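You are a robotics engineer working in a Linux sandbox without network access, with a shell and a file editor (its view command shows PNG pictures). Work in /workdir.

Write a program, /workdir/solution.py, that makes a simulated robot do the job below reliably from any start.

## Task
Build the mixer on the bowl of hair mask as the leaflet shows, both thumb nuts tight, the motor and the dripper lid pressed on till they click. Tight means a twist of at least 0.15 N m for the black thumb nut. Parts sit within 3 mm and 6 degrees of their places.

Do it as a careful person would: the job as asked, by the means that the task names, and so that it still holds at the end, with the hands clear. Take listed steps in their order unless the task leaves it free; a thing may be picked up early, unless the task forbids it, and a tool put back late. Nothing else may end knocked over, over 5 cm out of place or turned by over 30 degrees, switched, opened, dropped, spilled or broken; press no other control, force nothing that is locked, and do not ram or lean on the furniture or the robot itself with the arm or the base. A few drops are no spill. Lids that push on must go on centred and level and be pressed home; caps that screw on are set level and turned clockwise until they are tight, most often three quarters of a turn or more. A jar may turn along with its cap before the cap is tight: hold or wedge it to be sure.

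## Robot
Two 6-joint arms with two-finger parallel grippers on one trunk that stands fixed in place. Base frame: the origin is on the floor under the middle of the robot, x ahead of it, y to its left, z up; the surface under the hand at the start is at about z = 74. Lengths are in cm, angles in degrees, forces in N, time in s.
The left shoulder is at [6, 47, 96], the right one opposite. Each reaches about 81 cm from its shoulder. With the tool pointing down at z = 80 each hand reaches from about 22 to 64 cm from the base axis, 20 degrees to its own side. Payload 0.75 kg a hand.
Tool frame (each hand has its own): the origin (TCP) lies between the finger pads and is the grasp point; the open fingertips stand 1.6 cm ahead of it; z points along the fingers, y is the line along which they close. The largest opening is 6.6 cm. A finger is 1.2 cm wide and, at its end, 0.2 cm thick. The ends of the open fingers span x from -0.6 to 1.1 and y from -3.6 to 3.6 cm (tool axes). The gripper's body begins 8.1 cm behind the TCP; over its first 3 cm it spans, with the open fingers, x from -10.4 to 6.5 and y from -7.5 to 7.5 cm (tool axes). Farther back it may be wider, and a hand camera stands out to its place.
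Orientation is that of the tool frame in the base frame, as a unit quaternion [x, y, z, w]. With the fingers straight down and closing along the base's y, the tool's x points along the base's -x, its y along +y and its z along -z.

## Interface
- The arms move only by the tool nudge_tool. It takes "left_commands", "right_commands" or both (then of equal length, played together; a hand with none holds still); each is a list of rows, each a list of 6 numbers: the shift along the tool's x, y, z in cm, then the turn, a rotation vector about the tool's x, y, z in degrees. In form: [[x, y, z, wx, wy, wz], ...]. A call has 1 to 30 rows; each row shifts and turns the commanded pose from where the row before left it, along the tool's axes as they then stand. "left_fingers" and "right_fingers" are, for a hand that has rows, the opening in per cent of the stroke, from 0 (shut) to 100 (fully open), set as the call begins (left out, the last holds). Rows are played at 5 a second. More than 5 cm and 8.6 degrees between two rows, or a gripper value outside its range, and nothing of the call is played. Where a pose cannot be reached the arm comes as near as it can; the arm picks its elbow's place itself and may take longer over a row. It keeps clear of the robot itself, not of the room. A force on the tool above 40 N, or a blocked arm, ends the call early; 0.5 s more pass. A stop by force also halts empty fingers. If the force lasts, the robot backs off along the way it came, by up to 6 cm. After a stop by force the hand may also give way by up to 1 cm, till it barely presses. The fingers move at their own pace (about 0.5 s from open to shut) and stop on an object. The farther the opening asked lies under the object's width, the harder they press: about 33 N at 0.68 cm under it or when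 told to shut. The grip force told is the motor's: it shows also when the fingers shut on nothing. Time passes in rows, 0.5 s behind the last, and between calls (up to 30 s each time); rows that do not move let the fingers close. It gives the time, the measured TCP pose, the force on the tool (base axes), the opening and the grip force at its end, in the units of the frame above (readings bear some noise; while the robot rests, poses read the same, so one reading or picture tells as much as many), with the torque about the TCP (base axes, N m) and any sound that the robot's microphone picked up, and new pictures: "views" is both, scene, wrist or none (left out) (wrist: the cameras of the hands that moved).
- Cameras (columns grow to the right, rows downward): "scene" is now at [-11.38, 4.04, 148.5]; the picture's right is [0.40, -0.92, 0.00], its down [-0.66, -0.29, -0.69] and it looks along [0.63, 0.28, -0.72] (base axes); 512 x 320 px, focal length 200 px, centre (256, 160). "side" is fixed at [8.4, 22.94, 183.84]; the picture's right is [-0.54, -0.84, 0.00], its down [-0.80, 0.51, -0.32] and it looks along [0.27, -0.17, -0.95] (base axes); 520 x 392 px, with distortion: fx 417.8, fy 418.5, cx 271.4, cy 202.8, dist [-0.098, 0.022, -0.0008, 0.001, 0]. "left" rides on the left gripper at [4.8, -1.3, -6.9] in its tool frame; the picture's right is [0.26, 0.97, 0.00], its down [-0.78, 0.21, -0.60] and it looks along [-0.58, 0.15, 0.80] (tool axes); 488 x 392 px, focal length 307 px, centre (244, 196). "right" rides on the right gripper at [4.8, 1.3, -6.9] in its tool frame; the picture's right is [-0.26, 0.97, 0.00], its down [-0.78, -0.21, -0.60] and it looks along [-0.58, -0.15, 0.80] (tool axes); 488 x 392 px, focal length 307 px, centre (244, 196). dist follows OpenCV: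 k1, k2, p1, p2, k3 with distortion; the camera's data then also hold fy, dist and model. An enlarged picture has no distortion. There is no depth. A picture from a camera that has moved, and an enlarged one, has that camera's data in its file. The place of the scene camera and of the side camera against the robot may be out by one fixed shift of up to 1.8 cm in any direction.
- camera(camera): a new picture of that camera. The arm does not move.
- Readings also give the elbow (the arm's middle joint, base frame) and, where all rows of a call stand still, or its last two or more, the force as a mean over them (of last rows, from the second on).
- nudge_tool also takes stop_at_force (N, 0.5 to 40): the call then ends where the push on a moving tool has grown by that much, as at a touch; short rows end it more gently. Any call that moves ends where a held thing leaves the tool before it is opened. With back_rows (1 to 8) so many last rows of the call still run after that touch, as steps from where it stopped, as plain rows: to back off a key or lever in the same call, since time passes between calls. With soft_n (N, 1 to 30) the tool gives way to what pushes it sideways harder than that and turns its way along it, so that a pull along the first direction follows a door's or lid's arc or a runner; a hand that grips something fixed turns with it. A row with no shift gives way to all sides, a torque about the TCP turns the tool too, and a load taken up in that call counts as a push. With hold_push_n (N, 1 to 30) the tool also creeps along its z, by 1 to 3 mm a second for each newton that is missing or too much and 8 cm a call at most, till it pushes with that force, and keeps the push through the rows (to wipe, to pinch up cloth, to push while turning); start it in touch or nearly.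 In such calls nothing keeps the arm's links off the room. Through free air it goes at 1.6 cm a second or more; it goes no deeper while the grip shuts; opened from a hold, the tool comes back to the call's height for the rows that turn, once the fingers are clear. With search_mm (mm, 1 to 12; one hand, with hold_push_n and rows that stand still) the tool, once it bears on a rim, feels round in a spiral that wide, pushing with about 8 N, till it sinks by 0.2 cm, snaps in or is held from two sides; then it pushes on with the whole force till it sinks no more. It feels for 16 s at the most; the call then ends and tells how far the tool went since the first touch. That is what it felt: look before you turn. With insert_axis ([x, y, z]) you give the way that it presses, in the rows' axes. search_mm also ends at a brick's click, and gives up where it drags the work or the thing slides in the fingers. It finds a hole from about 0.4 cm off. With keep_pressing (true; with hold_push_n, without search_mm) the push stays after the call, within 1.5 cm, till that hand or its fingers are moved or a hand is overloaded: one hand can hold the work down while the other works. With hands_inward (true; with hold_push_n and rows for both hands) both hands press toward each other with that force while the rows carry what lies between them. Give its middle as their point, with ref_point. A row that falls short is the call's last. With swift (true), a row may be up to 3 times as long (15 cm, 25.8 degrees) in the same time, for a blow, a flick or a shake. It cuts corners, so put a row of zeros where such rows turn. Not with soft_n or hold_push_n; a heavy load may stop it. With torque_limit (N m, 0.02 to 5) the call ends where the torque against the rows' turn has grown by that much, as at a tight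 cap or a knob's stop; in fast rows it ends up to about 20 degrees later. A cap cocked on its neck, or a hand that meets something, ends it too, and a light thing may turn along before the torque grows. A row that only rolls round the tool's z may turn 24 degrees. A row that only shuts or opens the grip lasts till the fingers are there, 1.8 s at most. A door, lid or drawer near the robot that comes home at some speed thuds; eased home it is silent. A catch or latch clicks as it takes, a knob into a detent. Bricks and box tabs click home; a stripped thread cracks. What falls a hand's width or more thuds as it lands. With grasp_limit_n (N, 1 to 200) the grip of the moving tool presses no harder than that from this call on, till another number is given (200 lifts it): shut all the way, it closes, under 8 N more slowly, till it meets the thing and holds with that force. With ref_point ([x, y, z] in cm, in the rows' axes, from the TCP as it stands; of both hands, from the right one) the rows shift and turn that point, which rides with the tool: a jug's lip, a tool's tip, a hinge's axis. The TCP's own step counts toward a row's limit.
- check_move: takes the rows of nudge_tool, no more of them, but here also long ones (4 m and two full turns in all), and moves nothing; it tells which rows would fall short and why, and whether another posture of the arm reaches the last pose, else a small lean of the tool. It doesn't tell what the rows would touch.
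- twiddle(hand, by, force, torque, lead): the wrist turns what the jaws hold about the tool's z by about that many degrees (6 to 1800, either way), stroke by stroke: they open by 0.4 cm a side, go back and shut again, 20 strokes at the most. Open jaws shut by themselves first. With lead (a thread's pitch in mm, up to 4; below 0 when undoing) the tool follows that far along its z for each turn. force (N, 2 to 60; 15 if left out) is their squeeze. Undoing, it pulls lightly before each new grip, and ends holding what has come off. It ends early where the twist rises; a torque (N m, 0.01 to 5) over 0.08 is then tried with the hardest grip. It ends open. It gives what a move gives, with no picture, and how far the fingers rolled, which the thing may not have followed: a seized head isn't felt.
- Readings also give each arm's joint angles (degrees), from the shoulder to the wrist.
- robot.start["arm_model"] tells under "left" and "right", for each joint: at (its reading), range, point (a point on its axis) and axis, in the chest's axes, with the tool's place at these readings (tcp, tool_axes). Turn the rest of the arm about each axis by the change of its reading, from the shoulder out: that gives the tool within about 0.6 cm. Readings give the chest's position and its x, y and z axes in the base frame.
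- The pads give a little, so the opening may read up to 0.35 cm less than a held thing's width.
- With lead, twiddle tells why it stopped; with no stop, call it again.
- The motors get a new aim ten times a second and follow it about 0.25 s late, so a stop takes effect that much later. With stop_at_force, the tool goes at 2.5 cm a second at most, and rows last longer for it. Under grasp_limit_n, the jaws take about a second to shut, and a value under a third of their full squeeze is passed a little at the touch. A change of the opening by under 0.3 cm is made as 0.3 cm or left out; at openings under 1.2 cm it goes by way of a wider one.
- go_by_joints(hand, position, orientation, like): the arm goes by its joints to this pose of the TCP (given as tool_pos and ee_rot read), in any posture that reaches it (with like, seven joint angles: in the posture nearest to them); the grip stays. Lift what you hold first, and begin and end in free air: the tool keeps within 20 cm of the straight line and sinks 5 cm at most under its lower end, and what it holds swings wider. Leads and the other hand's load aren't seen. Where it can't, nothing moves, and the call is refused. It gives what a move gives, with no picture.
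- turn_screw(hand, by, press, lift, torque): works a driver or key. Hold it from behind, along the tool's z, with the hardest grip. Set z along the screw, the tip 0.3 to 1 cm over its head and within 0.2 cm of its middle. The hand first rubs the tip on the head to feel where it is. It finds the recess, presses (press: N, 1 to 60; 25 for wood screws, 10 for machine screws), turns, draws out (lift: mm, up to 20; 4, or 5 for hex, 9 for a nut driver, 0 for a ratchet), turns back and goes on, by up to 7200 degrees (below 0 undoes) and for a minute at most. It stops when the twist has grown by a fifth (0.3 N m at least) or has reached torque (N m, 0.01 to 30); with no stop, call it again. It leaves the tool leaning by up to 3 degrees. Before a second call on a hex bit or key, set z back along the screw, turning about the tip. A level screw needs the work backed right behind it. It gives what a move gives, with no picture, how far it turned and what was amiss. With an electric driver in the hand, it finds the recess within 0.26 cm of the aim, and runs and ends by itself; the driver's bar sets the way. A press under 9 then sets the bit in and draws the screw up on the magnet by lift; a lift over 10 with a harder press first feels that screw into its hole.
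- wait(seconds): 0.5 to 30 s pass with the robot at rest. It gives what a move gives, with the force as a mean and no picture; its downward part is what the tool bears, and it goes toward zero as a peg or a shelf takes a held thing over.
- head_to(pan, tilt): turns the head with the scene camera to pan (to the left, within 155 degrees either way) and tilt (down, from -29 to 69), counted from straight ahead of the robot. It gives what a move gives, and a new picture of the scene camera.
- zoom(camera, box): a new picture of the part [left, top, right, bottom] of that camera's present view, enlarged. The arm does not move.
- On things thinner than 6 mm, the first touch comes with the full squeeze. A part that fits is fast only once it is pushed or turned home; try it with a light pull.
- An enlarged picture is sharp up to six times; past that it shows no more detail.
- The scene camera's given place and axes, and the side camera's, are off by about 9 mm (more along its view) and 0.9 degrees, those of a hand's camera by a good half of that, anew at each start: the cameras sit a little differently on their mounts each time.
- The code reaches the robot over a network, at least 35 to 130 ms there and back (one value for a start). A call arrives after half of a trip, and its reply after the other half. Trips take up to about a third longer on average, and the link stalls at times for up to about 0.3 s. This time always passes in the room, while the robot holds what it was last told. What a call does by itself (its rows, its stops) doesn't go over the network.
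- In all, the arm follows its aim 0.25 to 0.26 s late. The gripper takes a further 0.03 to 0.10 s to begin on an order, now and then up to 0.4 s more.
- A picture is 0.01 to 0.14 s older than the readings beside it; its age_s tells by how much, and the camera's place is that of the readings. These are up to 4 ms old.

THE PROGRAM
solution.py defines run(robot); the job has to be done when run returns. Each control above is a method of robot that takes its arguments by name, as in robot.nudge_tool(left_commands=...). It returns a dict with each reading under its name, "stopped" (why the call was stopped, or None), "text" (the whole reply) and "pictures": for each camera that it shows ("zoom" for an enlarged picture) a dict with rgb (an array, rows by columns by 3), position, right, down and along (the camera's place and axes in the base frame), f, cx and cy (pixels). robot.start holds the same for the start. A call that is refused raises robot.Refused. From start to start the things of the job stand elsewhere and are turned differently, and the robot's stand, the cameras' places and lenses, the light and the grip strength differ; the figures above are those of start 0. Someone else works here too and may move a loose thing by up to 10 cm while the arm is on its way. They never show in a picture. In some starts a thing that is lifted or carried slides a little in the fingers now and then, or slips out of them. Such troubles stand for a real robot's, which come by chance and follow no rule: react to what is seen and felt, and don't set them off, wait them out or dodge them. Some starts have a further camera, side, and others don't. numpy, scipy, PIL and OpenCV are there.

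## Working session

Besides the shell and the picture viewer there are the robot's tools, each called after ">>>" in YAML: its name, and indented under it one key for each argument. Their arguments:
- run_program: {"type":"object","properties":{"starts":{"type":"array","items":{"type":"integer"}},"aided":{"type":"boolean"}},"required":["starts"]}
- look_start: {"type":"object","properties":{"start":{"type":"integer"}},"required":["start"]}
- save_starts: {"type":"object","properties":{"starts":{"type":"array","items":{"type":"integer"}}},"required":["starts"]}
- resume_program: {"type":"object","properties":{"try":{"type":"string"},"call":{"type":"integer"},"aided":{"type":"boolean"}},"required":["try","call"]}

Start 0 reads:
time_s: 0.0
left_tool_pos: [32.89, 12.86, 104.47]
left_ee_rot: [0.001, 1.0, 0.006, -0.005]
left_force: [0.3, 0.8, -0.6]
left_ft_torque: [-0.01, 0.0, -0.01]
left_finger_gap: 6.59
left_grip_force: 0.0
left_joint angles: [51.8, 15.6, 0.0, 72.2, 0.1, 93.1, 51.5]
left_elbow: [14.5, 36.19, 123.31]
right_tool_pos: [34.48, -23.5, 105.35]
right_ee_rot: [-0.001, 1.0, -0.004, -0.006]
right_force: [-0.7, 0.1, -0.3]
right_ft_torque: [-0.06, 0.0, 0.0]
right_finger_gap: 6.59
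right_grip_force: 0.1
right_joint angles: [39.5, 2.4, 0.0, 88.4, 0.2, 90.0, 39.3]
right_elbow: [11.61, -42.4, 125.69]
chest position: [0.01, -0.01, 95.99]
chest axes: [[1.0, 0.0004, 0.0], [-0.0004, 1.0, 0.0], [0.0, 0.0, 1.0]]
head pan, tilt: [23.5, 46.3]
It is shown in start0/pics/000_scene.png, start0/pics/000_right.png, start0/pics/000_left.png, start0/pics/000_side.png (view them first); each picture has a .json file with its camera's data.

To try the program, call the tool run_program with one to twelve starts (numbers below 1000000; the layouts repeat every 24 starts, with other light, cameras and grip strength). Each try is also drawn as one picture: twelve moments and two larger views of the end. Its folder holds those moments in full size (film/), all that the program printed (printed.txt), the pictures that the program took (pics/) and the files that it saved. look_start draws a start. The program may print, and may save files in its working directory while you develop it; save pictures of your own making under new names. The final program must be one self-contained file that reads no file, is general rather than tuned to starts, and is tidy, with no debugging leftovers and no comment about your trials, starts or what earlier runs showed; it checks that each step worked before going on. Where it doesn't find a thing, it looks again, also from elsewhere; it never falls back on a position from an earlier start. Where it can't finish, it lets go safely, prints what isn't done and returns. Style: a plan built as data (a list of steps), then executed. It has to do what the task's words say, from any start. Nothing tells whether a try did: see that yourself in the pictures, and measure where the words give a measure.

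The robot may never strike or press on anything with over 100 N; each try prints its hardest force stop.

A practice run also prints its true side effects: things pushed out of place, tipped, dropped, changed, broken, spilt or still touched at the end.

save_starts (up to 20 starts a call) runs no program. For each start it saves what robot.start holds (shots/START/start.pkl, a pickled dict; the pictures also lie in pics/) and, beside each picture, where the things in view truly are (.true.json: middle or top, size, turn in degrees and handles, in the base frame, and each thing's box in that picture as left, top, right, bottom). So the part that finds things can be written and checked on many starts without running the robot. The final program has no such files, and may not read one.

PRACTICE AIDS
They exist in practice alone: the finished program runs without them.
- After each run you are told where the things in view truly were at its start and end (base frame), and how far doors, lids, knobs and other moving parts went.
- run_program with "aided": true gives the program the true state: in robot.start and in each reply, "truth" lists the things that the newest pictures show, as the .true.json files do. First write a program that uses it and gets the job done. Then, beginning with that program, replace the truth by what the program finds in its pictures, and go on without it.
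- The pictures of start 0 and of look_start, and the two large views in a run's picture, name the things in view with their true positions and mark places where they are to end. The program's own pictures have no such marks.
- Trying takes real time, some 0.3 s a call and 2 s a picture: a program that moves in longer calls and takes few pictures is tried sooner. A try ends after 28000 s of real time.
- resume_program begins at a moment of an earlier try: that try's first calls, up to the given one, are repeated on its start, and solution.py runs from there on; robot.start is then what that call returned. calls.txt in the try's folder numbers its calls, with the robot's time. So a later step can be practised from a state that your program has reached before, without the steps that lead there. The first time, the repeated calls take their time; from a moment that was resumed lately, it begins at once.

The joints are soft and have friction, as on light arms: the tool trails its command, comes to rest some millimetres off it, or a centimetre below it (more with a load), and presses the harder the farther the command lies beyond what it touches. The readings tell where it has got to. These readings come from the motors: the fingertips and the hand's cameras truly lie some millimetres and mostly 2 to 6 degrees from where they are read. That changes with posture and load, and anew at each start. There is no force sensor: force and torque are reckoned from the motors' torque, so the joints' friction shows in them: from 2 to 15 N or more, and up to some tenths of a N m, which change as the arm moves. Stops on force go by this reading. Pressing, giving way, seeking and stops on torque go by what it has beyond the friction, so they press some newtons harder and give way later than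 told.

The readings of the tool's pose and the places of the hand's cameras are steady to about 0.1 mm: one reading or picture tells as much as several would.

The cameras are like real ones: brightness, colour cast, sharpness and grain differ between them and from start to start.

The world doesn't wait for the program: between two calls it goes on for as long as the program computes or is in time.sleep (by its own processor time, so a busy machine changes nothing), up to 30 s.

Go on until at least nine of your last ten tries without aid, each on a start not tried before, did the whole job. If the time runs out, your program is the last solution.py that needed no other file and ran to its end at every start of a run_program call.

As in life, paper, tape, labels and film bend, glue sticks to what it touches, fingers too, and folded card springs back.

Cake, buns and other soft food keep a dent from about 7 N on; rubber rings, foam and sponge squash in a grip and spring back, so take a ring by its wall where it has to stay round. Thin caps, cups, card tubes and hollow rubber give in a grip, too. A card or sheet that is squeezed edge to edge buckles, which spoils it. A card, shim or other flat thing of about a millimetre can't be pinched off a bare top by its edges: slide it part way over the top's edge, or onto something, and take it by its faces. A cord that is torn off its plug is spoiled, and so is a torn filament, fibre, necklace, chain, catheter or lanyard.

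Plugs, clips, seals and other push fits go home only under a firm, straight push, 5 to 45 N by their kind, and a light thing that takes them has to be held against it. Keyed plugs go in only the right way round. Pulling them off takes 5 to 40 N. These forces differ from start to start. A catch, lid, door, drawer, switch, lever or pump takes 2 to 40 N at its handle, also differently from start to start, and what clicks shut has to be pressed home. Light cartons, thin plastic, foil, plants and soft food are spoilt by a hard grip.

```bash
cd /workdir; ls -laR . | head -50; cat start0/pics/*.json; nproc; free -g; python3 -c "import cv2, numpy, scipy; print(cv2.__version__, numpy.__version__, scipy.__version__)"; pip list 2>/dev/null
```

```text
.:
total 16
drwxr-xr-x  4 agent agent 4096 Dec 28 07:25 .
drwxr-xr-x 22 root  root  4096 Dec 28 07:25 ..
drwxr-xr-x  2 agent agent 4096 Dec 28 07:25 pics
drwxr-xr-x  3 agent agent 4096 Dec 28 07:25 start0

./pics:
total 8
drwxr-xr-x 2 agent agent 4096 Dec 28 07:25 .
drwxr-xr-x 4 agent agent 4096 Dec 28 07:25 ..

./start0:
total 12
drwxr-xr-x 3 agent agent 4096 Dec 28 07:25 .
drwxr-xr-x 4 agent agent 4096 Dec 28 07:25 ..
drwxr-xr-x 2 agent agent 4096 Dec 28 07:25 pics

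./start0/pics:
total 1092
drwxr-xr-x 2 agent agent   4096 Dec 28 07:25 .
drwxr-xr-x 3 agent agent   4096 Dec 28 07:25 ..
-rw-r--r-- 1 agent agent    194 Jan  1  1970 000_left.json
-rw-r--r-- 1 agent agent 317728 Jan  1  1970 000_left.png
-rw-r--r-- 1 agent agent    198 Jan  1  1970 000_right.json
-rw-r--r-- 1 agent agent 222767 Jan  1  1970 000_right.png
-rw-r--r-- 1 agent agent    193 Jan  1  1970 000_scene.json
-rw-r--r-- 1 agent agent 216708 Jan  1  1970 000_scene.png
-rw-r--r-- 1 agent agent    271 Jan  1  1970 000_side.json
-rw-r--r-- 1 agent agent 328322 Jan  1  1970 000_side.png
{"position": [28.21, 11.49, 111.45], "right": [-0.2538, 0.9672, 0.0135], "down": [0.7814, 0.1968, 0.5922], "along": [0.57, 0.1608, -0.8057], "f": 306.6, "cx": 244.0, "cy": 196.0, "age_s": 0.093}{"position": [29.73, -22.18, 112.29], "right": [0.2535, 0.9673, -0.009], "down": [0.7826, -0.1996, 0.5896], "along": [0.5686, -0.1566, -0.8076], "f": 306.6, "cx": 244.0, "cy": 196.0, "age_s": 0.101}{"position": [-11.38, 4.04, 148.5], "right": [0.3986, -0.9171, 0.0], "down": [-0.6627, -0.288, -0.6913], "along": [0.634, 0.2755, -0.7226], "f": 200.1, "cx": 256.0, "cy": 160.0, "age_s": 0.079}{"position": [8.4, 22.94, 183.84], "right": [-0.5357, -0.8444, 0.0], "down": [-0.8001, 0.5076, -0.3195], "along": [0.2698, -0.1712, -0.9476], "f": 417.8, "cx": 271.4, "cy": 202.8, "fy": 418.5, "dist": [-0.098, 0.022, -0.0008, 0.001, 0], "model": "radial", "age_s": 0.099}2
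               total        used        free      shared  buff/cache   available
Mem:               3           0           3           0           0           3
Swap:              0           0           0
4.12.0 2.3.5 1.16.1
```

View /workdir/start0/pics/000_scene.png

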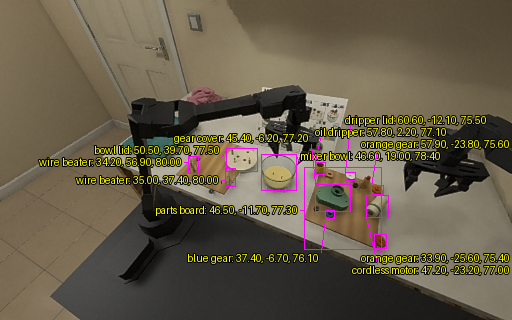

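View /workdir/start0/pics/000_right.png

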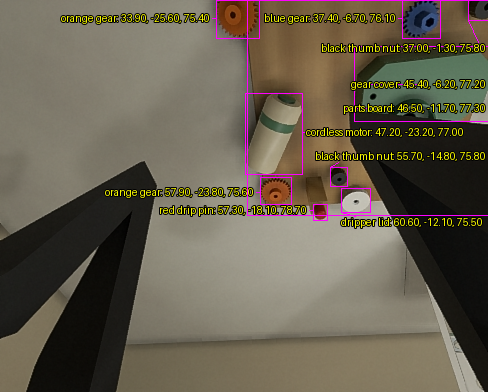

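View /workdir/start0/pics/000_left.png

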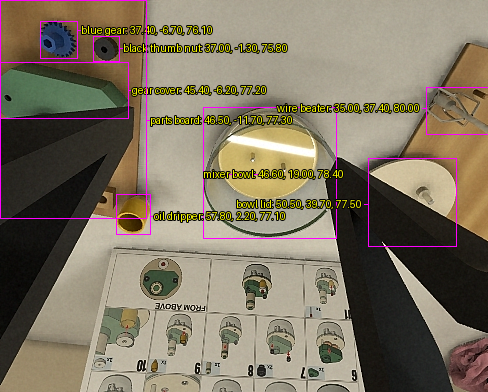

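View /workdir/start0/pics/000_side.png

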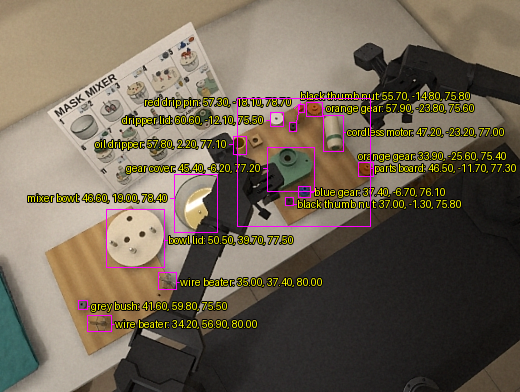

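>>> save_starts:
  starts: [0,1,2,3,4,5,6,7,8,9,10,11,12,13,14,15,16,17,18,19]

```text
shots/0: start.pkl, pics/000_scene.true.json, pics/000_right.true.json, pics/000_left.true.json, pics/000_side.true.json
shots/1: start.pkl, pics/000_scene.true.json, pics/000_right.true.json, pics/000_left.true.json, pics/000_side.true.json
shots/2: start.pkl, pics/000_scene.true.json, pics/000_right.true.json, pics/000_left.true.json, pics/000_side.true.json
shots/3: start.pkl, pics/000_scene.true.json, pics/000_right.true.json, pics/000_left.true.json, pics/000_side.true.json
shots/4: start.pkl, pics/000_scene.true.json, pics/000_right.true.json, pics/000_left.true.json, pics/000_side.true.json
shots/5: start.pkl, pics/000_scene.true.json, pics/000_right.true.json, pics/000_left.true.json, pics/000_side.true.json
shots/6: start.pkl, pics/000_scene.true.json, pics/000_right.true.json, pics/000_left.true.json, pics/000_side.true.json
shots/7: start.pkl, pics/000_scene.true.json, pics/000_right.true.json, pics/000_left.true.json, pics/000_side.true.json
shots/8: start.pkl, pics/000_scene.true.json, pics/000_right.true.json, pics/000_left.true.json, pics/000_side.true.json
shots/9: start.pkl, pics/000_scene.true.json, pics/000_right.true.json, pics/000_left.true.json, pics/000_side.true.json
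shots/10: start.pkl, pics/000_scene.true.json, pics/000_right.true.json, pics/000_left.true.json, pics/000_side.true.json
shots/11: start.pkl, pics/000_scene.true.json, pics/000_right.true.json, pics/000_left.true.json, pics/000_side.true.json
shots/12: start.pkl, pics/000_scene.true.json, pics/000_right.true.json, pics/000_left.true.json, pics/000_side.true.json
shots/13: start.pkl, pics/000_scene.true.json, pics/000_right.true.json, pics/000_left.true.json, pics/000_side.true.json
shots/14: start.pkl, pics/000_scene.true.json, pics/000_right.true.json, pics/000_left.true.json, pics/000_side.true.json
shots/15: start.pkl, pics/000_scene.true.json, pics/000_right.true.json, pics/000_left.true.json, pics/000_side.true.json
shots/16: start.pkl, pics/000_scene.true.json, pics/000_right.true.json, pics/000_left.true.json, pics/000_side.true.json
shots/17: start.pkl, pics/000_scene.true.json, pics/000_right.true.json, pics/000_left.true.json, pics/000_side.true.json
shots/18: start.pkl, pics/000_scene.true.json, pics/000_right.true.json, pics/000_left.true.json, pics/000_side.true.json
shots/19: start.pkl, pics/000_scene.true.json, pics/000_right.true.json, pics/000_left.true.json, pics/000_side.true.json
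```

```bash
cd /workdir; ls -R shots | head -40; cat shots/0/pics/*side*.true.json
```

```text
shots:
0
1
10
11
12
13
14
15
16
17
18
19
2
3
4
5
6
7
8
9

shots/0:
pics
start.pkl

shots/0/pics:
000_left.json
000_left.png
000_left.true.json
000_right.json
000_right.png
000_right.true.json
000_scene.json
000_scene.png
000_scene.true.json
000_side.json
000_side.png
000_side.true.json

{"time_s": 0.0, "things": [{"name": "mixer bowl", "centre": [46.6, 19.0, 78.4], "size": [15.6, 15.6, 8.8], "yaw": -99.0, "tilt": 0, "foot_top_z": [74.0, 82.8], "box": [174, 174, 217, 232]}, {"name": "wire beater", "centre": [34.2, 56.9, 80.0], "size": [4.2, 4.2, 10.4], "yaw": -25.0, "tilt": 0, "foot_top_z": [74.8, 85.2], "box": [87, 315, 111, 331]}, {"name": "orange gear", "centre": [33.9, -25.6, 75.4], "size": [4.3, 4.3, 1.6], "yaw": 122.0, "tilt": 17, "foot_top_z": [73.8, 77.0], "box": [358, 162, 373, 176]}, {"name": "wire beater", "centre": [35.0, 37.4, 80.0], "size": [4.2, 4.2, 10.4], "yaw": -135.0, "tilt": 0, "foot_top_z": [74.8, 85.2], "box": [158, 272, 176, 289]}, {"name": "grey bush", "centre": [41.6, 59.8, 75.5], "size": [2.2, 2.1, 1.4], "yaw": -95.0, "tilt": 0, "foot_top_z": [74.8, 76.2], "box": [78, 300, 87, 309]}, {"name": "orange gear", "centre": [57.9, -23.8, 75.6], "size": [4.3, 4.3, 1.6], "yaw": 105.0, "tilt": 0, "foot_top_z": [74.8, 76.4], "box": [306, 102, 322, 116]}, {"name": "bowl lid", "centre": [50.5, 39.7, 77.5], "size": [16.0, 16.0, 5.4], "yaw": 78.0, "tilt": 0, "foot_top_z": [74.8, 80.2], "box": [106, 209, 164, 267]}, {"name": "blue gear", "centre": [37.4, -6.7, 76.1], "size": [3.1, 3.1, 2.6], "yaw": 91.0, "tilt": 0, "foot_top_z": [74.8, 77.4], "box": [298, 186, 310, 197]}, {"name": "gear cover", "centre": [45.4, -6.2, 77.2], "size": [13.2, 9.4, 4.8], "yaw": -92.0, "tilt":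 0, "foot_top_z": [74.8, 79.6], "box": [267, 147, 314, 191]}, {"name": "oil dripper", "centre": [57.8, 2.2, 77.1], "size": [3.8, 3.8, 6.2], "yaw": 139.0, "tilt": 0, "foot_top_z": [74.0, 80.2], "box": [233, 136, 246, 154]}, {"name": "red drip pin", "centre": [57.3, -18.1, 78.7], "size": [1.5, 1.5, 7.2], "yaw": -92.0, "tilt": 0, "foot_top_z": [75.1, 82.2], "box": [298, 104, 304, 112]}, {"name": "black thumb nut", "centre": [55.7, -14.8, 75.8], "size": [2.2, 2.2, 2.0], "yaw": -109.0, "tilt": 0, "foot_top_z": [74.8, 76.8], "box": [289, 122, 296, 131]}, {"name": "black thumb nut", "centre": [37.0, -1.3, 75.8], "size": [2.2, 2.2, 2.0], "yaw": -4.0, "tilt": 0, "foot_top_z": [74.8, 76.8], "box": [285, 197, 293, 205]}, {"name": "cordless motor", "centre": [47.2, -23.2, 77.0], "size": [4.4, 4.4, 9.8], "yaw": 74.0, "tilt": 90, "foot_top_z": [74.8, 79.2], "box": [323, 115, 343, 151]}, {"name": "dripper lid", "centre": [60.6, -12.1, 75.5], "size": [4.0, 4.0, 1.5], "yaw": -97.0, "tilt": 0, "foot_top_z": [74.8, 76.3], "box": [270, 112, 283, 126]}, {"name": "parts board", "centre": [46.5, -11.7, 77.3], "size": [27.0, 31.0, 6.6], "yaw": -92.0, "tilt": 0, "foot_top_z": [74.0, 80.6], "box": [237, 98, 370, 226]}]}
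```

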